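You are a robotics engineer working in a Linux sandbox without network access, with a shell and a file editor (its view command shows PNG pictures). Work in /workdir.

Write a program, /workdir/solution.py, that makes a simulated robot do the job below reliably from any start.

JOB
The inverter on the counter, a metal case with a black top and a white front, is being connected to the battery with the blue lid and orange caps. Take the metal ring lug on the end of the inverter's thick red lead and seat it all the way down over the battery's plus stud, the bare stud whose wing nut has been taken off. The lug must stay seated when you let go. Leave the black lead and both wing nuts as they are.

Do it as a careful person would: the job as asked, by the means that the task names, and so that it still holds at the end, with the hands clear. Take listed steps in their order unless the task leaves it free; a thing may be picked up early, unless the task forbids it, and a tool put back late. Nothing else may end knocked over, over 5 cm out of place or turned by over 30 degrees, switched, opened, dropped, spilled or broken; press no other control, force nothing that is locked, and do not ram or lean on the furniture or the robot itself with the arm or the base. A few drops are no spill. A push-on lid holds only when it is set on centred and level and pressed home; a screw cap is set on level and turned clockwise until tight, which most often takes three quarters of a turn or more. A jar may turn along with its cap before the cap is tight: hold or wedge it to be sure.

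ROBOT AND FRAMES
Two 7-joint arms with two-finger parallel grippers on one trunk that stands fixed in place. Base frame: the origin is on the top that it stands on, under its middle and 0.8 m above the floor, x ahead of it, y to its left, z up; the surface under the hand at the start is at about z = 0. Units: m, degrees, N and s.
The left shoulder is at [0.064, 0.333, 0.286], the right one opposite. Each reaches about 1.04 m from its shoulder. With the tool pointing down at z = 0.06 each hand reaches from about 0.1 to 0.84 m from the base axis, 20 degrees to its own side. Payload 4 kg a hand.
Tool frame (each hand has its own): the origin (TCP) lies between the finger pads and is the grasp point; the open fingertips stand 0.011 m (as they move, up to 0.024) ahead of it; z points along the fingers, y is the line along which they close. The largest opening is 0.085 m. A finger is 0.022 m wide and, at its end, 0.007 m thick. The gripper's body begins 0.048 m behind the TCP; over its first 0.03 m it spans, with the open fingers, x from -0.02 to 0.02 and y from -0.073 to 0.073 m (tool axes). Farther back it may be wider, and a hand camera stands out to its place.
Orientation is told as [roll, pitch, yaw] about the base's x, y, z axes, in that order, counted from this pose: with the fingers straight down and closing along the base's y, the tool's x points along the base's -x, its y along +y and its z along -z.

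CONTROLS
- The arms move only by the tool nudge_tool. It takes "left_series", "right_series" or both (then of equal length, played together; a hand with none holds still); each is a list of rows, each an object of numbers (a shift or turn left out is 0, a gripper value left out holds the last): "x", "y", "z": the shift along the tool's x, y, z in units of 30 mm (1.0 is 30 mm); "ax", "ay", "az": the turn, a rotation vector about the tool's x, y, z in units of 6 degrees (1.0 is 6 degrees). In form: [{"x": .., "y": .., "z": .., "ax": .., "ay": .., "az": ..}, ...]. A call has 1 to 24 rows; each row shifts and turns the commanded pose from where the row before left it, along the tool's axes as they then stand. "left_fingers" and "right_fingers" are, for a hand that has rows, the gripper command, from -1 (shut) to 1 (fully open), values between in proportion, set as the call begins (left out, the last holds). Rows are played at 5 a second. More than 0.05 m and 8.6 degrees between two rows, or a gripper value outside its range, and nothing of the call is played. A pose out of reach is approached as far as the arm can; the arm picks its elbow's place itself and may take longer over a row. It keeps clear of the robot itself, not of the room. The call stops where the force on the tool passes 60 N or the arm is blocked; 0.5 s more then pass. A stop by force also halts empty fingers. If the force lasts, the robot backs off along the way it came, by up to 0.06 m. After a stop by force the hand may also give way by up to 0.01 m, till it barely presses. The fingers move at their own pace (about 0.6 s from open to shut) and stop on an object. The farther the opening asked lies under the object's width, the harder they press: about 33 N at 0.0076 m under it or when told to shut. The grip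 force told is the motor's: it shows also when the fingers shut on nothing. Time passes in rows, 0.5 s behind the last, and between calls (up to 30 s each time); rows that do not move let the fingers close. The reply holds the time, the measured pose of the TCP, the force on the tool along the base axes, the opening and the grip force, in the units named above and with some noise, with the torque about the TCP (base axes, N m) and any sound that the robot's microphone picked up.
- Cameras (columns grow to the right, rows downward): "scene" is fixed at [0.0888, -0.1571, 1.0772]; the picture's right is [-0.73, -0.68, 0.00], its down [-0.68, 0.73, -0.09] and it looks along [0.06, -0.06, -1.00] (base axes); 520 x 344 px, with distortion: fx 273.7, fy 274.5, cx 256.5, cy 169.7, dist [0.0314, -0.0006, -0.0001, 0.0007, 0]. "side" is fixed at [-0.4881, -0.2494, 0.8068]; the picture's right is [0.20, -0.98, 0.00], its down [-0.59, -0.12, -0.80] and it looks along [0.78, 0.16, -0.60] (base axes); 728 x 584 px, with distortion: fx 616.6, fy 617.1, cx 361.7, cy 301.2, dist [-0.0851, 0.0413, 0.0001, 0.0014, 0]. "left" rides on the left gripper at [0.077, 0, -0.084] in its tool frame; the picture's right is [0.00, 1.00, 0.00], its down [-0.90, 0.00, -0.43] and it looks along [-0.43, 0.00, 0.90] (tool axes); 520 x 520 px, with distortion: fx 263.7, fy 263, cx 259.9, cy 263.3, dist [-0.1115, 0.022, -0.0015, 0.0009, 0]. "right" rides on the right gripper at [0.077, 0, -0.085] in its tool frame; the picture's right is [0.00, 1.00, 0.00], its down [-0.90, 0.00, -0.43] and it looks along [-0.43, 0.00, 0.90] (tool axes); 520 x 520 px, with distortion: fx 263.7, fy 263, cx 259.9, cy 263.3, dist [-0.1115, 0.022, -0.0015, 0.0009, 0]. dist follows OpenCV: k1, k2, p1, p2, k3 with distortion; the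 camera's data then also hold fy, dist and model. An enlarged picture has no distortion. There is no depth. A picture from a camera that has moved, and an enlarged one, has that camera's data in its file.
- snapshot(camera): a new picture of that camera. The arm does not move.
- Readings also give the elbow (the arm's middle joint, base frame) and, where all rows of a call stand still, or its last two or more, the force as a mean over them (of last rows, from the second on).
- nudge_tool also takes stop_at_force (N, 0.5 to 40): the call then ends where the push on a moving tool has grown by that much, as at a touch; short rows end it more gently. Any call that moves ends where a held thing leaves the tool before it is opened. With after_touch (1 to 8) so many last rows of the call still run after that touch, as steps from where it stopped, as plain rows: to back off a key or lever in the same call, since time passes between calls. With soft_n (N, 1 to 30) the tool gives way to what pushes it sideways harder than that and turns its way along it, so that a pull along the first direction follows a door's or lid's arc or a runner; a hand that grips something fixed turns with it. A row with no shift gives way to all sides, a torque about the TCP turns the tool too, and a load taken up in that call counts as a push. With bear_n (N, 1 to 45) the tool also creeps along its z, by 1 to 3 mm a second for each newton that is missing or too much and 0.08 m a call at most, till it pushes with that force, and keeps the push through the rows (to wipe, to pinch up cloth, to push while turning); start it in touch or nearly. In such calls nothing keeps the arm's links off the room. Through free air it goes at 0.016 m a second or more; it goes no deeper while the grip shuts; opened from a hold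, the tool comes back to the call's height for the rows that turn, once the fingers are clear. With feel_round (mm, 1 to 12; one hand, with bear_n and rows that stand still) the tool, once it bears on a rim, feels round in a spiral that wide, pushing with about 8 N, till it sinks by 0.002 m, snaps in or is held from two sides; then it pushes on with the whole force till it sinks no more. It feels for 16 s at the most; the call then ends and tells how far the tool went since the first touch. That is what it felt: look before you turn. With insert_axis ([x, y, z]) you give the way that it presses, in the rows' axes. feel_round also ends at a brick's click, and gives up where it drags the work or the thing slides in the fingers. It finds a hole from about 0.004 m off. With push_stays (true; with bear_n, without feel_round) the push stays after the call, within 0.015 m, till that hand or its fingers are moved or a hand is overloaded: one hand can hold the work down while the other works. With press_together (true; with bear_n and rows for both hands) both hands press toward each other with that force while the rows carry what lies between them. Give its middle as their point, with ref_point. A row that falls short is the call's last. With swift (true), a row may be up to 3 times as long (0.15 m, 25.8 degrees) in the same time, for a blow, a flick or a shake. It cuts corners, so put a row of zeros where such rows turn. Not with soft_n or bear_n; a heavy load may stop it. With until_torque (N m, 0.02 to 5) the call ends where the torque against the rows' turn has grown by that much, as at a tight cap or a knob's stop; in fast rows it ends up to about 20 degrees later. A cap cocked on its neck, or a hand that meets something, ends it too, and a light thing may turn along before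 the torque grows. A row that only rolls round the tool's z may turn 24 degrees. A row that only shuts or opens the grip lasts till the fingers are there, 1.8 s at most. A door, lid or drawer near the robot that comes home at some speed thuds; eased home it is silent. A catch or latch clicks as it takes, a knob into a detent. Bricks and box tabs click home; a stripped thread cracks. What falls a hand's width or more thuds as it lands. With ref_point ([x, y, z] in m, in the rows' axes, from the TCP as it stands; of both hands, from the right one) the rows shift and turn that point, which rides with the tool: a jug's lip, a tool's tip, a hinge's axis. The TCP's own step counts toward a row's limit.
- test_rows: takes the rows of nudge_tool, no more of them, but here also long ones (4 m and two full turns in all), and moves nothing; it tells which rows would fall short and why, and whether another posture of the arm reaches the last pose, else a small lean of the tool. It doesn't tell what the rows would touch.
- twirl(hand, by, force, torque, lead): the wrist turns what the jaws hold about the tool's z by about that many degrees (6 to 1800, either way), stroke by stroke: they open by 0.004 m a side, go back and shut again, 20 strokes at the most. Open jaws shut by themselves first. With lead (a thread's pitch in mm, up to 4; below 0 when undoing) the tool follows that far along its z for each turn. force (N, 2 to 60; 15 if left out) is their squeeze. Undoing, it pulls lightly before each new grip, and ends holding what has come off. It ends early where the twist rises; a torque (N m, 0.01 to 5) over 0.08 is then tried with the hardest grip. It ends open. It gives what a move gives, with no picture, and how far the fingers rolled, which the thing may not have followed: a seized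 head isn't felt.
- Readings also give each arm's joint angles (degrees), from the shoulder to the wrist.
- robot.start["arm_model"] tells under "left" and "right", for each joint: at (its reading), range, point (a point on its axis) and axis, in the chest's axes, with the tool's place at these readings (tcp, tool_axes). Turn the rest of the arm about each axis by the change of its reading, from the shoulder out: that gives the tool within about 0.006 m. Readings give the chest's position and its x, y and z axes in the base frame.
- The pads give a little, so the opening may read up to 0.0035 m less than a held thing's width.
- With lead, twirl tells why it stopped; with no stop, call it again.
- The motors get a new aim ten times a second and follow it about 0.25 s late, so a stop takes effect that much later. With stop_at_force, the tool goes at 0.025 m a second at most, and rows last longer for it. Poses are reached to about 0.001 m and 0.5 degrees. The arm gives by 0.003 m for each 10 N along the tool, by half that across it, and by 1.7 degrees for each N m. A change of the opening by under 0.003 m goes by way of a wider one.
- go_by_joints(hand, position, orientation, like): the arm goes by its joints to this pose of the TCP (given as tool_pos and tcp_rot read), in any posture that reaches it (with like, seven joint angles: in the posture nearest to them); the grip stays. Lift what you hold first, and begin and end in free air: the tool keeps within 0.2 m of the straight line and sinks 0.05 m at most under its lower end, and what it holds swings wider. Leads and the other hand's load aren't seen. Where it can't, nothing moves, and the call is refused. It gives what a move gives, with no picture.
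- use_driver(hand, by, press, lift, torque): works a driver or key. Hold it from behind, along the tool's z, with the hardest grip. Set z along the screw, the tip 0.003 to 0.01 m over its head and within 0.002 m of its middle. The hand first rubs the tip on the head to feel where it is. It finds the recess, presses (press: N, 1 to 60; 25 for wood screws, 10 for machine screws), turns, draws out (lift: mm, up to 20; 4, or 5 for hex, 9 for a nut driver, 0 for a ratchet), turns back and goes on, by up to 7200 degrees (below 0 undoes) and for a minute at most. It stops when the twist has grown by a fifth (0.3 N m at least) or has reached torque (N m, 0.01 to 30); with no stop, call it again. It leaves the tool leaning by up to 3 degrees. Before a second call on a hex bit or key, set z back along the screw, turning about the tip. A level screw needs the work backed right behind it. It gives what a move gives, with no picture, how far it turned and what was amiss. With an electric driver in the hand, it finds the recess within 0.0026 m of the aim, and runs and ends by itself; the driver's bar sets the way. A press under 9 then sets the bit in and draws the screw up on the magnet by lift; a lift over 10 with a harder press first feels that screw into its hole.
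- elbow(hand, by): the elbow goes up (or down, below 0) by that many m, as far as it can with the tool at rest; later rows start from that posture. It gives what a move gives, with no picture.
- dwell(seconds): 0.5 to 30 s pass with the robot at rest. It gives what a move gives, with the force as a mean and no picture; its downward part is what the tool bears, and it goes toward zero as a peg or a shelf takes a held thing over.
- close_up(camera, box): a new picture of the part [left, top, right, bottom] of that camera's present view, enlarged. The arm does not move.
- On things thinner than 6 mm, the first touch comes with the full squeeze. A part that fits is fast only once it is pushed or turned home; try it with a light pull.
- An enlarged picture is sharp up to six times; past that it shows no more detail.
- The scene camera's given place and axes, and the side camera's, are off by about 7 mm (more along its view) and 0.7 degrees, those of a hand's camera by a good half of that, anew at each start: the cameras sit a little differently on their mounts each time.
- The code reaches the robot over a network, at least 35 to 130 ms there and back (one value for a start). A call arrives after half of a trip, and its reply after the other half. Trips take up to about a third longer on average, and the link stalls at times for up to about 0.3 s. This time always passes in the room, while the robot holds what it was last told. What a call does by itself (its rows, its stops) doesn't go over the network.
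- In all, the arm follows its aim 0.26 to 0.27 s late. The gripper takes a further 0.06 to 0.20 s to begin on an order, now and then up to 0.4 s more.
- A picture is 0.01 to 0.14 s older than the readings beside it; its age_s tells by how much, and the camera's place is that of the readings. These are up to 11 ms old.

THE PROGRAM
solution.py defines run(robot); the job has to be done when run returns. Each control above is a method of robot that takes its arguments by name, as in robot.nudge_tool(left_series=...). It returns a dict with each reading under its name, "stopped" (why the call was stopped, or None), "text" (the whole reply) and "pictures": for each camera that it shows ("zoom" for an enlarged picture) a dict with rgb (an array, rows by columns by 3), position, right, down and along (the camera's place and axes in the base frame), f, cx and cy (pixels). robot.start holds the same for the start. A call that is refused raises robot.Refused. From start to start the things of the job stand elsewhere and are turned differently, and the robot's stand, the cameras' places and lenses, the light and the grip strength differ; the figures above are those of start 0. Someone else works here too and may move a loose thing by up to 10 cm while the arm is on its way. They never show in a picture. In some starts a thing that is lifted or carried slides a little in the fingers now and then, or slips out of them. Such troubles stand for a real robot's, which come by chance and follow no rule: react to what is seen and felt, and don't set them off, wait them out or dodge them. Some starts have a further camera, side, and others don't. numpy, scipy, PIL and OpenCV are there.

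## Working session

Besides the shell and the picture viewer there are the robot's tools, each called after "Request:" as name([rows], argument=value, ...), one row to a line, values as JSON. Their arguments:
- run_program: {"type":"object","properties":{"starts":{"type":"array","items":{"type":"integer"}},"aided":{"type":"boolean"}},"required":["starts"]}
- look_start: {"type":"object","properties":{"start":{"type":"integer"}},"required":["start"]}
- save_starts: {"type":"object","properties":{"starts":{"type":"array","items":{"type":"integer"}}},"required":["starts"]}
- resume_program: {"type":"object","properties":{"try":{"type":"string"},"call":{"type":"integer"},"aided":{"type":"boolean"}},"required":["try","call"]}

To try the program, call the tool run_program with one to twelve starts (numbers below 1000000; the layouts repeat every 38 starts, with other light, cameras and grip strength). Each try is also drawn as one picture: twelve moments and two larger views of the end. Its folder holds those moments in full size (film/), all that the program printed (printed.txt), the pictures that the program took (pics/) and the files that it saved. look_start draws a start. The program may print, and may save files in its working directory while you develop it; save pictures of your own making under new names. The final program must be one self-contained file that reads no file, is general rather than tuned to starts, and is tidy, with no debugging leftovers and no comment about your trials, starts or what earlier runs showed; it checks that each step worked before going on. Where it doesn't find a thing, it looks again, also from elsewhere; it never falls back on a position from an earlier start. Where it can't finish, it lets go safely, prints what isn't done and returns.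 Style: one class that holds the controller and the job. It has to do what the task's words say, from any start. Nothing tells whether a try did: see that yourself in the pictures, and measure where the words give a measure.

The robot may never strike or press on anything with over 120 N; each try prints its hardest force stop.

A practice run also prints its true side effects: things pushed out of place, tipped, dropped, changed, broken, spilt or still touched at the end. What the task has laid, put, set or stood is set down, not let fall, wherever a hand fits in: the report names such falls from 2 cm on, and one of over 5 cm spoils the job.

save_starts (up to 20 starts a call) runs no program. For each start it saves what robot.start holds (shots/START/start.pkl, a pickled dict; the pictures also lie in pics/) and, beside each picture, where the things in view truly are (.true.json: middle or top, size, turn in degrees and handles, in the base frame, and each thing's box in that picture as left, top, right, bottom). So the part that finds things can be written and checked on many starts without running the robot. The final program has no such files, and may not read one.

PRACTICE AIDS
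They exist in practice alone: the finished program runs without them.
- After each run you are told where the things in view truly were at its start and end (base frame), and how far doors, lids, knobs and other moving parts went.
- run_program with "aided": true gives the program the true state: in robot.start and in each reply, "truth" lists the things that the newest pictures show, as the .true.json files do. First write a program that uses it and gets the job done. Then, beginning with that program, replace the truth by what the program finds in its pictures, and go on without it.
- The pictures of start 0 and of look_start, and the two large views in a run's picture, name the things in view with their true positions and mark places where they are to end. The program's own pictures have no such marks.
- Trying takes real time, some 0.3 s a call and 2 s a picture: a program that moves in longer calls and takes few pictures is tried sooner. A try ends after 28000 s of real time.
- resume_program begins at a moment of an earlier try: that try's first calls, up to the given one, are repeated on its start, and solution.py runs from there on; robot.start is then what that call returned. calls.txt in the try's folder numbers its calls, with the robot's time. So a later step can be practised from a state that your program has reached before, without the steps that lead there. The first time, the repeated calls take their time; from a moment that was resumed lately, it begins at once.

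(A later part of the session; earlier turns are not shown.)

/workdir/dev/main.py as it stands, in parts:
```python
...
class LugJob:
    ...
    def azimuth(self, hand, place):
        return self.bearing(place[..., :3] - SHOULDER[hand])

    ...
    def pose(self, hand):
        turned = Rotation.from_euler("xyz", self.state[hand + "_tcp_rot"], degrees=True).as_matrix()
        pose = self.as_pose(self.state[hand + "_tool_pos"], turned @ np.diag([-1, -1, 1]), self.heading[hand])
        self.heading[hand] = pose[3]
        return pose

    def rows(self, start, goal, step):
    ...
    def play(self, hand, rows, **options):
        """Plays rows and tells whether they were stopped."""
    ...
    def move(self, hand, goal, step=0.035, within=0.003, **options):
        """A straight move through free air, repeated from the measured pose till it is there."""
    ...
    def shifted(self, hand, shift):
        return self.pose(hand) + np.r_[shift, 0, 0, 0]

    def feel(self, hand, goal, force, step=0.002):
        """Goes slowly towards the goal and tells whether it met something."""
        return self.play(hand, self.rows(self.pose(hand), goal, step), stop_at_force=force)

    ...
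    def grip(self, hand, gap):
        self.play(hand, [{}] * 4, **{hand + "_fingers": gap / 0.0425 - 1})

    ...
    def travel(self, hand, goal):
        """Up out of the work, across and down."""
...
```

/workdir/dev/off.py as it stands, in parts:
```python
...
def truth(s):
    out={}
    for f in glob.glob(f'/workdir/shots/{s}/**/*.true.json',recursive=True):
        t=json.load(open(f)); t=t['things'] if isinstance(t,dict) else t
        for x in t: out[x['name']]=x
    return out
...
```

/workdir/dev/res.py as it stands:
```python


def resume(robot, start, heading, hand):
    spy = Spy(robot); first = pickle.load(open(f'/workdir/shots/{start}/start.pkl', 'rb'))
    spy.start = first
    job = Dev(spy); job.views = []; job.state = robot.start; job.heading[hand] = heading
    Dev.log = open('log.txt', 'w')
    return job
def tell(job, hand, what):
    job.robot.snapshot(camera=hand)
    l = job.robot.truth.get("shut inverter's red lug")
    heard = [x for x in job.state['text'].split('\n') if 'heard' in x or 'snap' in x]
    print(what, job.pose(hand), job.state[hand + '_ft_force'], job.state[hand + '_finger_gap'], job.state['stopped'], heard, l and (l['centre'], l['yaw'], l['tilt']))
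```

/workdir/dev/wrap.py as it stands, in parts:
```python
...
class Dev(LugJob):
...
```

View /workdir/runs/048_start1/film.png

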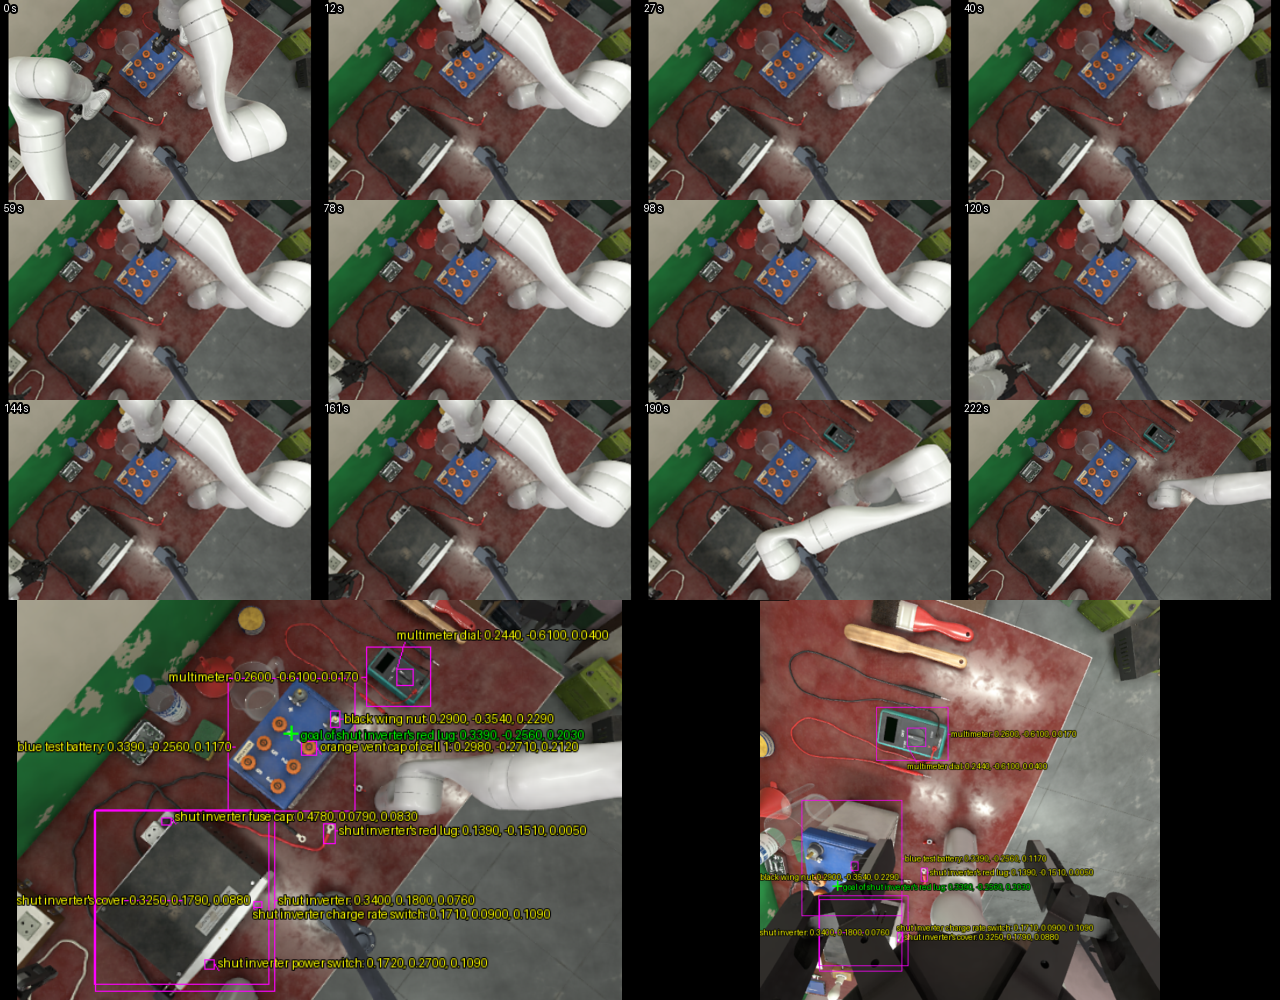

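```bash
cd /workdir; for r in runs/02[5-9]_* runs/03[0-5]_* runs/03[89]_* runs/04[01]_*; do echo == $r $(wc -l < $r/printed.txt); cut -c1-150 $r/printed.txt | head -7; done
```

```text
== runs/025_start30 14
[  0.2996  -0.1891   0.2675 186.3     -0.3      0.1   ] 0.0104 [-28.2, 0.8, -58.0, 113.9, 0.7, 65.9, 156.3]
0 186 F [-0.05 -0.24 -0.32] T(lug axes) [ 0.085 -0.006 -0.072] sd [0.1  0.1  0.07] [0.083 0.024 0.031] -174.0 1
15 201 F [ 0.03 -0.4  -0.42] T(lug axes) [ 0.031 -0.013 -0.061] sd [0.13 0.1  0.09] [0.042 0.03  0.015] -159.0 1
30 216 F [ 0.09 -0.36 -0.37] T(lug axes) [ 0.052 -0.007 -0.085] sd [0.1  0.14 0.21] [0.028 0.03  0.014] -144.0 1
45 231 F [ 0.18 -0.16 -0.29] T(lug axes) [ 0.097 -0.001 -0.096] sd [0.15 0.08 0.05] [0.079 0.066 0.035] -129.0 1
60 246 F [ 0.34 -0.14 -0.58] T(lug axes) [ 0.041 -0.002 -0.083] sd [0.13 0.13 0.14] [0.051 0.074 0.017] -114.0 1
75 261 F [ 0.55  0.06 -0.78] T(lug axes) [ 0.067  0.004 -0.114] sd [0.12 0.15 0.06] [0.015 0.016 0.019] -99.0 1
== runs/026_start30 17
free False [ 0.  -0.2 -0.1 -0.1  0.1  0. ] F [ 0.   0.2 -0.4] T [ 0.045 -0.026 -0.055] 0.228 -174.0 0
snap after 17 [2.7, -0.7, 5.6]
snapped True [ 0.9  0.2 -6.6 -0.1  0.1  0. ] F [-3.1  2.5  5.5] T [ 0.016  0.028 -0.068] 0.221 -174.0 0
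lift True [ 0.9  0.2 -6.6 -0.1  0.1  0. ] F [-2.9  2.3  5.4] T [ 0.021  0.039 -0.102] 0.221 -174.0 0
lift True [ 0.9  0.1 -6.6 -0.1  0.1  0. ] F [-2.3  1.5  2.4] T [ 0.035  0.048 -0.076] 0.221 -174.0 0
lift True [ 0.9  0.1 -6.6 -0.1  0.1  0. ] F [-2.1  1.8  2.6] T [ 0.04   0.057 -0.065] 0.221 -174.0 0
lift True [ 0.9  0.1 -6.6 -0.1  0.2  0. ] F [-2.1  1.5  2.7] T [ 0.054  0.058 -0.087] 0.221 -174.0 0
== runs/027_start30 15
[0. 0. 0. 0. 0. 0.] [186.  -0.   0.] F [ 0.08  0.24 -0.34] T [ 0.063 -0.015 -0.065] -174.0 1
[0.   0.   0.02 0.   0.   0.  ] [186.  -0.   0.] F [ 0.02  0.18 -0.47] T [ 0.062 -0.02  -0.063] -174.0 1
[ 0.    0.    0.02  0.    0.   20.  ] [186.  -1.  20.] F [-0.11  0.07 -0.44] T [ 0.006 -0.023 -0.049] -174.0 21
[ 0.    0.    0.02  0.    0.   40.  ] [186.  -0.  40.] F [-0.1  -0.25 -0.36] T [ 0.083 -0.033 -0.06 ] -173.0 40
[ 0.    0.    0.02  0.    0.   60.  ] [186.  -1.  60.] F [-0.11 -0.53 -0.19] T [-0.021 -0.032 -0.022] -173.0 60
[0.   0.   0.02 0.   0.   0.  ] [186.  -0.   0.] F [ 0.    0.22 -0.49] T [ 0.061 -0.003 -0.068] -174.0 3
[  0.     0.     0.02   0.     0.   -25.  ] [186.   0. -25.] F [-0.01  0.47 -0.27] T [ 0.04   0.011 -0.049] -172.0 24
== runs/028_start30 17
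turned False [-0.53, 0.24, 0.07] [0.02, -0.01, 0.03] [0.286, -0.2, 0.228] 152.0 0
down True [1.36, -2.6, 7.69] [-0.04, 0.12, -0.01] [0.286, -0.2, 0.222] 152.0 0
gap 0.006 False [0.2, -0.2, 0.67] [-0.04, 0.03, -0.01] [0.286, -0.201, 0.223] 152.0 0
gap 0.009 False [0.04, -0.32, 0.34] [-0.03, 0.01, 0.01] [0.286, -0.201, 0.223] 152.0 0
gap 0.0125 False [0.03, 0.08, 0.42] [0.0, -0.03, 0.03] [0.286, -0.2, 0.228] 153.0 14
gap 0.016 False [-0.07, -0.11, 0.07] [0.01, -0.02, 0.01] [0.286, -0.2, 0.228] 154.0 16
gap 0.03 False [0.16, -0.02, 0.01] [0.07, 0.01, -0.06] [0.286, -0.2, 0.228] 153.0 16
== runs/029_start30 15
turned False [0.56, -0.3, -0.24] [0.06, 0.05, -0.08] [0.278, -0.176, 0.228] -120.0 0
down True [1.7, 3.05, 0.34] [-0.03, -0.03, -0.1] [0.279, -0.176, 0.222] -120.0 1
gap 0.006 True [2.08, 3.33, -0.2] [0.0, 0.03, -0.13] [0.279, -0.176, 0.222] -120.0 1
gap 0.009 True [2.26, 2.79, 0.1] [0.08, -0.01, 0.0] [0.279, -0.176, 0.222] -120.0 1
gap 0.0125 False [-0.61, 0.13, 0.11] [0.03, -0.04, -0.12] [0.279, -0.175, 0.223] -123.0 24
gap 0.016 False [1.33, -1.13, 0.25] [0.01, -0.04, -0.06] [0.279, -0.176, 0.227] -125.0 29
gap 0.03 False [0.88, -1.18, 0.15] [0.0, -0.02, -0.04] [0.282, -0.177, 0.225] -134.0 29
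== runs/030_start30 45
up False [29.6  2.6 39.2] [-0.11, 0.14, 0.1] 0.227 -175.0 26
near False [ 0.1 -0.3 11.9] [-0.18, 0.16, 0.0] 0.227 -175.0 26
 down False [-0.1 -0.2 10.7] [-0.65, -0.13, 0.93] 0.227 -176.0 26
 down False [0.3 0.3 9.4] [0.09, -0.27, 1.6] 0.227 179.0 22
 down False [0.6 0.  8. ] [-0.19, 0.05, 1.35] 0.226 176.0 14
 down False [-0.3  0.3  6.2] [0.59, -0.19, 1.87] 0.224 174.0 7
 down False [-0.8 -0.4  5.2] [-0.41, -0.08, 2.19] 0.224 172.0 4
== runs/031_start29 21
press False [ 0.1  0.   0.   0.1 -0.1 -0.1] [1.3, 0.98, 4.75] [0.1, 0.3, 3.9] [-0.03, -0.22, -0.24] 0.221 -144.0 0 None
pull 1 False [ 0.   0.   0.   0.1  0.  -0.2] [2.69, -1.09, -2.04] [2.6, -1.9, -1.5] [-0.1, -0.21, -0.2] 0.221 -144.0 0 None
clock: 186.7
left_tool_pos: [0.2961, -0.1734, 0.2402]
left_tcp_rot: [1.9, 0.7, 36.8]
left_ft_force: [2.6, -1.9, -1.5]
left_mean force: [2.69, -1.09, -2.04]
== runs/032_start29 11
press True [ 0.1  0.   0.   0.1 -0.2 -0.1] [1.29, 1.04, 4.92] [0.3, 0.7, 5.3] [0.02, -0.29, -0.28] 0.221 -144.0 0 None
pull 1 True [0.  0.  0.2 0.2 0.  0. ] [2.8, -0.6, -1.96] [2.7, -1.3, -0.5] [-0.12, -0.09, -0.23] 0.221 -144.0 0 None
pull 2 True [ 0.   0.   0.2  0.2  0.1 -0.1] [2.56, 0.77, -2.62] [2.8, -1.2, -1.7] [-0.08, -0.07, -0.27] 0.221 -144.0 0 None
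pull 3 True [ 0.   0.   0.2  0.2  0.1 -0.2] [2.62, 0.55, -4.11] [3.0, 1.1, -4.0] [-0.07, -0.11, -0.26] 0.221 -144.0 0 None
pull 4 True [ 0.   0.   0.3  0.2  0.2 -0.2] [2.68, 0.37, -4.9] [2.4, 1.5, -4.0] [-0.05, -0.12, -0.28] 0.221 -144.0 0 None
pull 5 True [ 0.   0.   0.4  0.2  0.2 -0.2] [2.76, -0.01, -5.96] [3.9, -0.6, -6.7] [-0.07, -0.18, -0.27] 0.221 -144.0 0 None
pull 6 True [ 0.1  0.   0.5  0.2  0.3 -0.2] [2.72, -0.37, -6.77] [3.2, -0.1, -7.1] [-0.07, -0.18, -0.29] 0.221 -144.0 0 None
== runs/033_start30 15
press 3 False [ 0.4  0.2 -5.7  0.   0.   0. ] [ 0.33 -0.55  2.43] [ 0.    0.02 -0.03] [0.288, -0.19, 0.222] -174.0 0 None
press 6 False [ 0.6  0.2 -5.9  0.  -0.1  0. ] [ 0.09 -0.71  5.24] [ 0.03  0.01 -0.05] [0.288, -0.19, 0.222] -174.0 0 None
press 10 True [ 0.9  0.1 -6.7 -0.1  0.1  0. ] [ 0.97 -2.8   9.43] [ 0.    0.13 -0.06] [0.289, -0.19, 0.221] -174.0 0 None
pull 1 False [-0.1 -0.3 -1.8 -0.1  0.1  0. ] [ 0.94 -0.6   0.33] [ 0.03 -0.   -0.07] [0.287, -0.19, 0.227] -174.0 0 None
press 15 True [ 0.9  0.1 -7.   0.   0.   0.1] [-0.48 -3.3  13.87] [ 0.02  0.07 -0.13] [0.289, -0.19, 0.221] -174.0 0 None
pull 1 False [-0.2 -0.1 -0.5 -0.1  0.1  0. ] [ 0.67 -0.87  0.74] [ 0.06 -0.03 -0.05] [0.287, -0.19, 0.228] -174.0 0 None
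press 22 True [ 0.8  0.3 -7.3  0.   0.2  0.2] [-2.58 -4.6  19.97] [ 0.02  0.29 -0.07] [0.289, -0.19, 0.221] -174.0 0 None
== runs/034_start30 29
press True [-0.1  5.4 -6.9 10.  -0.1 -0.2] [ 0.8 -1.1 10.4] [ 0.11  0.06 -0.09] 0.221 -164.0 0
 pull 1 False [-1.2  4.9 -3.  10.   0.1 -0.3] [ 0.7 -0.6  1.3] [ 0.07  0.03 -0.08] 0.225 -164.0 0
press True [-2.4 10.3 -6.9 20.   0.1 -0.1] [ 1.4 -0.5  9.9] [ 0.07  0.05 -0.13] 0.221 -154.0 0
 pull 1 False [-3.3 10.3 -3.1 20.   0.3 -0.1] [ 0.9 -0.6  1.3] [ 0.03  0.04 -0.11] 0.225 -154.0 0
press True [-4.9 15.1 -6.9 30.   0.  -0.1] [ 0.6 -0.2 10.1] [ 0.05  0.11 -0.08] 0.221 -144.0 0
 pull 1 False [-5.4 14.4 -2.3 29.9  0.1 -0.2] [0.2 0.3 1.3] [-0.08  0.   -0.06] 0.226 -144.0 0
press True [-8.5 19.2 -6.9 40.1 -0.1 -0.1] [-0.9 -1.9 10.1] [ 0.07  0.25 -0.09] 0.221 -134.0 0
== runs/035_start29 9
press True [ 0.  -0.8 -7.6 -0.2 -0.2  0.4] [-1.   0.8  9.3] [ 0.02  0.11 -0.01] 0.221 -143.0 0
 pull 1 True [ 0.  -0.8 -7.5 -0.1 -0.1  0.2] [ 0.  -2.2 -3.9] [ 0.01 -0.06 -0.09] 0.221 -143.0 0
 pull 4 True [ 0.  -0.8 -7.5 -0.1 -0.1  0.2] [ 0.2 -2.3 -6.2] [ 0.03 -0.16 -0.11] 0.221 -143.0 0
 pull 10 True [ 0.  -0.9 -7.4 -0.2 -0.1  0.1] [ -0.2   0.1 -11.2] [ 0.04 -0.22 -0.06] 0.221 -143.0 0
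 pull 20 True [ 0.1 -1.  -7.3 -0.2 -0.1 -0.3] [ -2.4  -1.3 -20.8] [ 0.14 -0.65 -0.12] 0.221 -143.0 0
 pull 30 True [ 2.3 -1.8 35.9  0.  -0.2  0.8] [-0.2  0.2  0.7] [ 0.02 -0.01  0.  ] 0.221 -143.0 0
[3] heard: snap
== runs/038_start30 30
press S [-0.8 -0.1 -7.  -0.1 -0.1  0. ] [-0.1  2.9 10.2] [ 0.05  0.03 -0.04]
yaw+ S [-0.7 -0.3 -7.   3.8  0.3  0.2] [-1.2  9.6 10.1] [-0.06  0.23 -1.3 ]
   => test _ [-0.2 -3.4 -6.1  5.9  0.3  0. ] [-1.   0.7  1.1] [-0.01  0.01 -0.05]
press S [-1.2 -0.2 -7.1  0.1  0.2  0.1] [-0.3  2.9 10.3] [ 0.    0.08 -0.02]
yaw- S [-1.   0.  -7.2 -4.   0.4 -0.2] [-1.9 -2.6 10.3] [0.12 0.25 1.04]
   => test _ [-0.3  3.1 -4.8 -6.1  0.3 -0.1] [-0.5  0.2  0.2] [ 0.01  0.02 -0.06]
press S [-1.   0.1 -8.4  0.  -0.3  0.1] [-0.7  2.8  9.6] [ 0.01  0.02 -0.12]
== runs/039_start30 8
165 ([0.288, -0.197, 0.221], 165.0, 0) S10.4 S5.4 S2.0 S0.8 _0.5
150 ([0.286, -0.201, 0.222], 150.0, 0) _10.6 _5.7 _2.2 _1.0
142 ([0.284, -0.203, 0.222], 142.0, 0) _10.9 _5.4 _2.2 _0.3
134 ([0.282, -0.205, 0.222], 134.0, 0) _10.9 _5.3 _1.8 _0.6
126 ([0.281, -0.206, 0.222], 126.0, 0) _11.3 _5.4 _2.0 _0.8
118 ([0.279, -0.208, 0.222], 118.0, 0) _11.5 _4.9 _1.5 _1.1
110 ([0.277, -0.209, 0.222], 111.0, 1) _10.9 _5.0 _2.2 _1.6
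== runs/040_start5 6
186 ([0.289, -0.19, 0.221], -174.0, 0) S10.4 S4.5 S1.2 _0.4
194 ([0.288, -0.187, 0.221], -166.0, 0) S10.5 S4.4 S1.4 S0.1 _-0.4
202 ([0.287, -0.185, 0.221], -159.0, 0) S10.1 S4.7 S1.6 S0.3 _-0.2
210 ([0.286, -0.183, 0.221], -150.0, 0) S10.1 S4.3 S1.4 S0.2 _-0.2
183 ([0.289, -0.191, 0.221], -177.0, 0) S10.0 S5.0 S1.5 S-0.1 _-0.5
178 ([0.289, -0.193, 0.221], 178.0, 0) S10.4 S4.8 S1.7 S0.1 S-2.3 S-3.0 S-4.9
== runs/041_start2 7
-114 ([0.278, -0.175, 0.221], -114.0, 2) S10.3 S5.5 S2.2 S0.9 _-0.8
-104 ([0.275, -0.174, 0.221], -104.0, 3) S10.8 S6.2 S2.0 S1.0 _-0.5
-98 ([0.273, -0.174, 0.221], -99.0, 2) S10.5 S5.8 S2.4 S1.0 _-0.6
-93 ([0.271, -0.174, 0.221], -93.0, 3) S10.1 S6.1 S2.4 S0.8 _-0.3
-87 ([0.269, -0.174, 0.221], -87.0, 3) S10.3 S5.9 S2.5 S0.9 S-1.4 S-2.0 _-1.8
-82 ([0.268, -0.174, 0.221], -83.0, 3) S10.3 S6.3 S2.4 S0.7 _-0.2
-76 ([0.266, -0.174, 0.221], -76.0, 3) S10.1 S5.8 S2.2 S1.6 S-1.1 S-2.1 S-4.1
```

```bash
cd /workdir; grep -nE 'lacking|battery:|inverter:' runs/048_start15/log.txt | cut -c1-130 | head -7
cat > dev/exp10.py <<'E'

def run(robot):
    hand='left'; job=resume(robot,15,0,hand)
    for h in ('left','right'):
        job.heading[h]=job.azimuth(h,np.array(job.state[h+'_tool_pos']))+job.state[h+'_joint angles'][6]*job.robot.start['arm_model'][h]['axis'][6][2]
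    inv=np.array([0.311,0.18,0.]); way=np.array([0,-1.,0])
    for lean,slant,z in ((55,20,0.135),):
        start=np.array([0.311+0.116,0.18+0.157+0.06,z,-90,-lean,0])
        job.travel(hand,np.r_[start[:2],0.3,start[3:]]); job.grip(hand,0); job.move(hand,start,stop_at_force=8)
        print(job.feel(hand,job.shifted(hand,0.07*way),4),job.pose(hand),job.state[hand+'_joint angles'])
        touch=job.pose(hand); stroke=way+np.tan(np.radians(slant))*np.array([1,0,0])
        for _ in range(14):
            left=0.045-(job.pose(hand)-touch)[:3]@way
            print(round(left,4),((job.pose(hand)-touch)[:3]*1000).round(1),job.state[hand+'_ft_force'],job.state['stopped'])
            if left<0.002 or np.linalg.norm(job.state[hand+'_ft_force'])>54 or job.state['stopped'] and _: break
            job.play(hand,job.rows(job.pose(hand),job.shifted(hand,min(left,0.007)*stroke),0.002))
        job.play(hand,job.rows(job.pose(hand),job.shifted(hand,-0.04*way),0.01))
    Dev.log.close()
E
cat dev/main.py dev/wrap.py dev/res.py dev/exp10.py > solution.py
```

```text
1:[8 13.2] battery: [ 0.3085 -0.294  70.    ] | 0.81 err [0.5 5. ] 0.0
2:[14 17.3] inverter: [0.308 0.186 0.   ] | 0.73 
3:[14 17.3] lacking: battery 0.5297 0.044 [0. 0. 0.] | 0 
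12:[32 53.2] battery: [ 0.317 -0.251 74.5  ] | 0.81 err [0. 6.] 0.5
13:[32 53.2] lacking: battery 0.4858 0.0002 [0.0085 0.043  4.5   ] | 0 
14:[32 53.2] lacking: inverter 0.4858 0.044 [0. 0. 0.] | 0 
21:[49 90.5] inverter: [0.308 0.18  0.   ] | 0.73 
```

Request:
resume_program(try="048_start15", call=34, aided=true)

```text
start 15: the program ran to its end; ended at 84 s after 11 calls; force stops 1, the hardest at 60 N; side effects: none; picture: runs/049_start15/film.png
truly, at the start (base frame, m): shut inverter's red lug middle [0.153, -0.039, 0.005], turned -68.0 degrees; blue test battery middle [0.308, -0.299, 0.117], turned 70.0 degrees; black wing nut middle [0.227, -0.374, 0.229], turned 70.0 degrees; orange vent cap of cell 4 middle [0.342, -0.328, 0.212], turned 70.0 degrees; orange vent cap of cell 1 middle [0.263, -0.299, 0.212], turned 70.0 degrees; orange vent cap of cell 5 middle [0.361, -0.276, 0.212], turned 70.0 degrees; orange vent cap of cell 2 middle [0.282, -0.247, 0.212], turned 70.0 degrees; orange vent cap of cell 6 middle [0.38, -0.224, 0.212], turned 70.0 degrees; orange vent cap of cell 3 middle [0.301, -0.195, 0.212], turned 70.0 degrees; nut middle [0.619, -0.563, 0.336], turned -100.0 degrees; bottom left small parts cabinet drawer middle [0.663, -0.555, 0.349], slid to 0.0 (shut 0.0, open 0.125); shut inverter's cover screw middle [0.21, 0.05, 0.146], turned -90.0 degrees; third second small parts cabinet drawer middle [0.663, -0.652, 0.422], slid to 0.0 (shut 0.0, open 0.125); bottom second small parts cabinet drawer middle [0.663, -0.652, 0.349], slid to 0.0 (shut 0.0, open 0.125); measuring jug middle [0.51, -0.33, 0.073], turned -90.0 degrees; multimeter dial middle [0.244, -0.61, 0.04], turned to 0.0 degrees (shut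 0.0, open 90.0)
truly, at the end (base frame, m): shut inverter's red lug middle [0.153, -0.039, 0.005], turned -68.0 degrees; blue test battery middle [0.317, -0.257, 0.117], turned 74.0 degrees; shut inverter's cover screw middle [0.439, 0.31, 0.146], turned -90.0 degrees; shut inverter's mains cord middle [0.533, 0.265, 0.01]; orange vent cap of cell 4 middle [0.353, -0.283, 0.212], turned 74.0 degrees; shut inverter's cover screw middle [0.21, 0.31, 0.146], turned -90.0 degrees; black wing nut middle [0.243, -0.338, 0.229], turned 74.0 degrees; shut inverter's cover middle [0.325, 0.179, 0.088], turned -90.0 degrees; orange vent cap of cell 5 middle [0.368, -0.23, 0.212], turned 74.0 degrees; shut inverter's mains plug middle [0.211, 0.429, 0.019], turned 173.0 degrees; orange vent cap of cell 1 middle [0.273, -0.26, 0.212], turned 74.0 degrees; test lamp cord middle [0.395, 0.614, 0.005]; shut inverter middle [0.34, 0.18, 0.076], turned -90.0 degrees; orange vent cap of cell 2 middle [0.287, -0.207, 0.212], turned 74.0 degrees; orange vent cap of cell 6 middle [0.383, -0.177, 0.212], turned 74.0 degrees; right counter socket switch middle [0.671, 0.508, 0.058], turned to -11.0 degrees (shut -11.0, open 11.0)
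truly, parts that move: bottom left small parts cabinet drawer slides from 0 (shut) to 125 (open) mm: 0 at the start, 0 to 0 on the way, 0 at the end; third second small parts cabinet drawer slides from 0 (shut) to 125 (open) mm: 0 at the start, 0 to 0 on the way, 0 at the end; bottom second small parts cabinet drawer slides from 0 (shut) to 125 (open) mm: 0 at the start, 0 to 0 on the way, 0 at the end; multimeter dial turns from 0 (shut) to 90 (open) degrees: 0 at the start, 0 to 0 on the way, 0 at the end; shut inverter power switch turns from -11 (shut) to 11 (open) degrees: -11 at the start, -11 to -11 on the way, -11 at the end; shut inverter charge rate switch turns from -11 (shut) to 11 (open) degrees: -11 at the start, -11 to -11 on the way, -11 at the end; right counter socket switch turns from -11 (shut) to 11 (open) degrees: -11 at the start, -11 to -11 on the way, -11 at the end
True [  0.4241   0.3598   0.1378 -90.2    -54.9      0.    ] [103.5, -65.2, 116.6, 104.9, 5.5, 60.6, 107.8]
0.045 [0. 0. 0.] [0.0, 0.6, 0.0] stopped in row 21 (left hand): the force on the tool changed by as much as was asked; the commanded pose now lies on the row's line, as far along as the tool got
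0.0438 [ 1.1 -1.2 -0.1] [-3.8, 10.0, 1.6] None
0.0439 [ 2.4 -1.1 -0.1] [-9.7, 22.7, 1.8] None
0.0437 [ 2.5 -1.3  0. ] [-15.7, 35.9, 6.2] None
0.0435 [ 3.8 -1.5 -0.3] [-19.2, 45.4, 11.9] None
0.044 [ 6.4 -1.  -1.4] [0.3, 1.2, -0.1] stopped in row 4 (left hand): the force on the tool passed its limit at 60 N (the readings are from after the stop); the commanded pose is now the measured one
```

```bash
cd /workdir; cat > dev/exp10.py <<'E'

def run(robot):
    hand='left'; job=resume(robot,15,0,hand)
    for h in ('left','right'):
        job.heading[h]=job.azimuth(h,np.array(job.state[h+'_tool_pos']))+job.state[h+'_joint angles'][6]*job.robot.start['arm_model'][h]['axis'][6][2]
    inv=np.array([0.311,0.18,0.]); way=np.array([0,-1.,0])
    for lean,slant,lift,z in VAR:
        start=np.array([0.311+0.116,0.18+0.157+0.04,z,-90,-lean,0])
        job.travel(hand,np.r_[start[:2],0.29,start[3:]]); job.grip(hand,0); job.move(hand,start,stop_at_force=8)
        print('==',lean,slant,lift,job.feel(hand,job.shifted(hand,0.11*way),4),job.pose(hand))
        touch=job.pose(hand); stroke=way+np.tan(np.radians(slant))*np.array([1,0,0])+[0,0,lift]
        out=[]
        for _ in range(12):
            left=0.02-(job.pose(hand)-touch)[:3]@way
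            if _: out.append(f"{((job.pose(hand)-touch)[:3]*1000).round(0)}{np.round(job.state[hand+'_ft_force'])}")
            if left<0.002 or np.linalg.norm(job.state[hand+'_ft_force'])>52 or job.state['stopped'] and _: break
            job.play(hand,job.rows(job.pose(hand),job.shifted(hand,0.005*stroke),0.002))
        print(re.sub(r'\. *| +',' ',' '.join(out)),str(job.state['stopped'])[30:60])
        job.play(hand,job.rows(job.pose(hand),job.shifted(hand,-0.04*way),0.01))
        job.robot.snapshot(camera='scene'); t=job.robot.truth.get("shut inverter's cover"); print(t and (t['centre'],t['yaw']))
    Dev.log.close()
VAR=[(25,0,0.6,0.125),(25,20,0.6,0.125),(25,0,0,0.135),(25,-15,0.6,0.125)]
E
cat dev/main.py dev/wrap.py dev/res.py dev/exp10.py > solution.py
```

```text
(no output)
```

Request:
resume_program(try="048_start15", call=34, aided=true)

```text
start 15: the program ran to its end; ended at 170 s after 62 calls; force stops 0; side effects: none; picture: runs/050_start15/film.png
truly, at the start (base frame, m): shut inverter's red lug middle [0.153, -0.039, 0.005], turned -68.0 degrees; blue test battery middle [0.308, -0.299, 0.117], turned 70.0 degrees; black wing nut middle [0.227, -0.374, 0.229], turned 70.0 degrees; orange vent cap of cell 4 middle [0.342, -0.328, 0.212], turned 70.0 degrees; orange vent cap of cell 1 middle [0.263, -0.299, 0.212], turned 70.0 degrees; orange vent cap of cell 5 middle [0.361, -0.276, 0.212], turned 70.0 degrees; orange vent cap of cell 2 middle [0.282, -0.247, 0.212], turned 70.0 degrees; orange vent cap of cell 6 middle [0.38, -0.224, 0.212], turned 70.0 degrees; orange vent cap of cell 3 middle [0.301, -0.195, 0.212], turned 70.0 degrees; nut middle [0.619, -0.563, 0.336], turned -100.0 degrees; bottom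 left small parts cabinet drawer middle [0.663, -0.555, 0.349], slid to 0.0 (shut 0.0, open 0.125); shut inverter's cover screw middle [0.21, 0.05, 0.146], turned -90.0 degrees; third second small parts cabinet drawer middle [0.663, -0.652, 0.422], slid to 0.0 (shut 0.0, open 0.125); bottom second small parts cabinet drawer middle [0.663, -0.652, 0.349], slid to 0.0 (shut 0.0, open 0.125); measuring jug middle [0.51, -0.33, 0.073], turned -90.0 degrees; multimeter dial middle [0.244, -0.61, 0.04], turned to 0.0 degrees (shut 0.0, open 90.0)
truly, at the end (base frame, m): shut inverter's red lug middle [0.153, -0.039, 0.005], turned -68.0 degrees; blue test battery middle [0.317, -0.257, 0.117], turned 74.0 degrees; shut inverter's cover screw middle [0.444, 0.305, 0.146], turned -91.0 degrees; shut inverter's mains cord middle [0.533, 0.264, 0.01]; orange vent cap of cell 4 middle [0.353, -0.283, 0.212], turned 74.0 degrees; shut inverter's cover middle [0.327, 0.176, 0.088], turned -91.0 degrees; black wing nut middle [0.243, -0.338, 0.229], turned 74.0 degrees; orange vent cap of cell 5 middle [0.368, -0.23, 0.212], turned 74.0 degrees; shut inverter's mains plug middle [0.211, 0.429, 0.019], turned 173.0 degrees; shut inverter middle [0.342, 0.177, 0.076], turned -91.0 degrees; orange vent cap of cell 1 middle [0.273, -0.26, 0.212], turned 74.0 degrees; test lamp cord middle [0.395, 0.614, 0.005]; orange vent cap of cell 2 middle [0.287, -0.207, 0.212], turned 74.0 degrees; orange vent cap of cell 6 middle [0.383, -0.177, 0.212], turned 74.0 degrees; shut inverter power switch middle [0.175, 0.271, 0.109], turned to -11.0 degrees (shut -11.0, open 11.0); right counter socket switch middle [0.671, 0.508, 0.058], turned to -11.0 degrees (shut -11.0, open 11.0)
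truly, parts that move: bottom left small parts cabinet drawer slides from 0 (shut) to 125 (open) mm: 0 at the start, 0 to 0 on the way, 0 at the end; third second small parts cabinet drawer slides from 0 (shut) to 125 (open) mm: 0 at the start, 0 to 0 on the way, 0 at the end; bottom second small parts cabinet drawer slides from 0 (shut) to 125 (open) mm: 0 at the start, 0 to 0 on the way, 0 at the end; multimeter dial turns from 0 (shut) to 90 (open) degrees: 0 at the start, 0 to 0 on the way, 0 at the end; shut inverter power switch turns from -11 (shut) to 11 (open) degrees: -11 at the start, -11 to -11 on the way, -11 at the end; right counter socket switch turns from -11 (shut) to 11 (open) degrees: -11 at the start, -11 to -11 on the way, -11 at the end
== 25 0 0.6 True [  0.4252   0.3535   0.1257 -90.3    -25.       0.    ]
[-1 -1 2 ][1 6 1 ] [-1 -1 5 ][-2 12 -5 ] [-1 -1 6 ][ 0 19 -10 ] [-1 -1 7 ][ -2 25 -10 ] [-1 -2 8 ][ -6 29 -12 ] [ 2 -3 10 ][ -8 29 -12 ] [ 4 -4 12 ][ -6 30 -12 ] [ 8 -6 15 ][ -7 30 -13 ] [ 9 -6 18 ][-0 1 1 ] the arm was blocked; the comma
([0.327, 0.177, 0.088], -91.0)
== 25 20 0.6 True [  0.4274   0.3491   0.1254 -90.     -24.9      0.1   ]
[ 2 -0 3 ][-2 11 1 ] [ 3 -1 4 ][-3 14 -0 ] [ 5 -1 6 ][-5 22 -3 ] [ 6 -1 9 ][ -9 29 -11 ] [ 6 -1 10 ][-10 32 -12 ] [ 7 -2 10 ][ -9 33 -11 ] [ 8 -2 12 ][ -9 33 -13 ] [10 -2 15 ][ 0 1 -1 ] the arm was blocked; the comma
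([0.327, 0.177, 0.088], -91.0)
== 25 0 0 True [  0.4262   0.3491   0.1361 -89.8    -24.9     -0.2   ]
[ 0 -0 -0 ][-3 10 3 ] [ 0 -1 0 ][-3 18 0 ] [-0 -1 0 ][-4 24 -1 ] [-0 -1 0 ][-6 32 -0 ] [-0 -1 0 ][-10 37 2 ] [ 0 -1 1 ][-10 40 6 ] [ 0 -2 1 ][-10 40 7 ] [ 0 -2 1 ][-10 44 11 ] [-0 -2 2 ][-1 1 -1 ] the arm was blocked; the comma
([0.327, 0.177, 0.088], -91.0)
== 25 -15 0.6 True [  0.427    0.3492   0.1248 -89.9    -25.       0.1   ]
[ 0 -0 2 ][1 8 0 ] [-1 -1 3 ][ 2 15 -4 ] [-1 -1 4 ][ 3 22 -4 ] [-2 -1 7 ][ -1 24 -12 ] [-2 -1 9 ][ -2 25 -12 ] [-2 -2 10 ][ -4 28 -13 ] [-1 -2 11 ][ -7 30 -14 ] [-1 -2 13 ][-1 2 -1 ] the arm was blocked; the comma
([0.327, 0.176, 0.088], -91.0)
```

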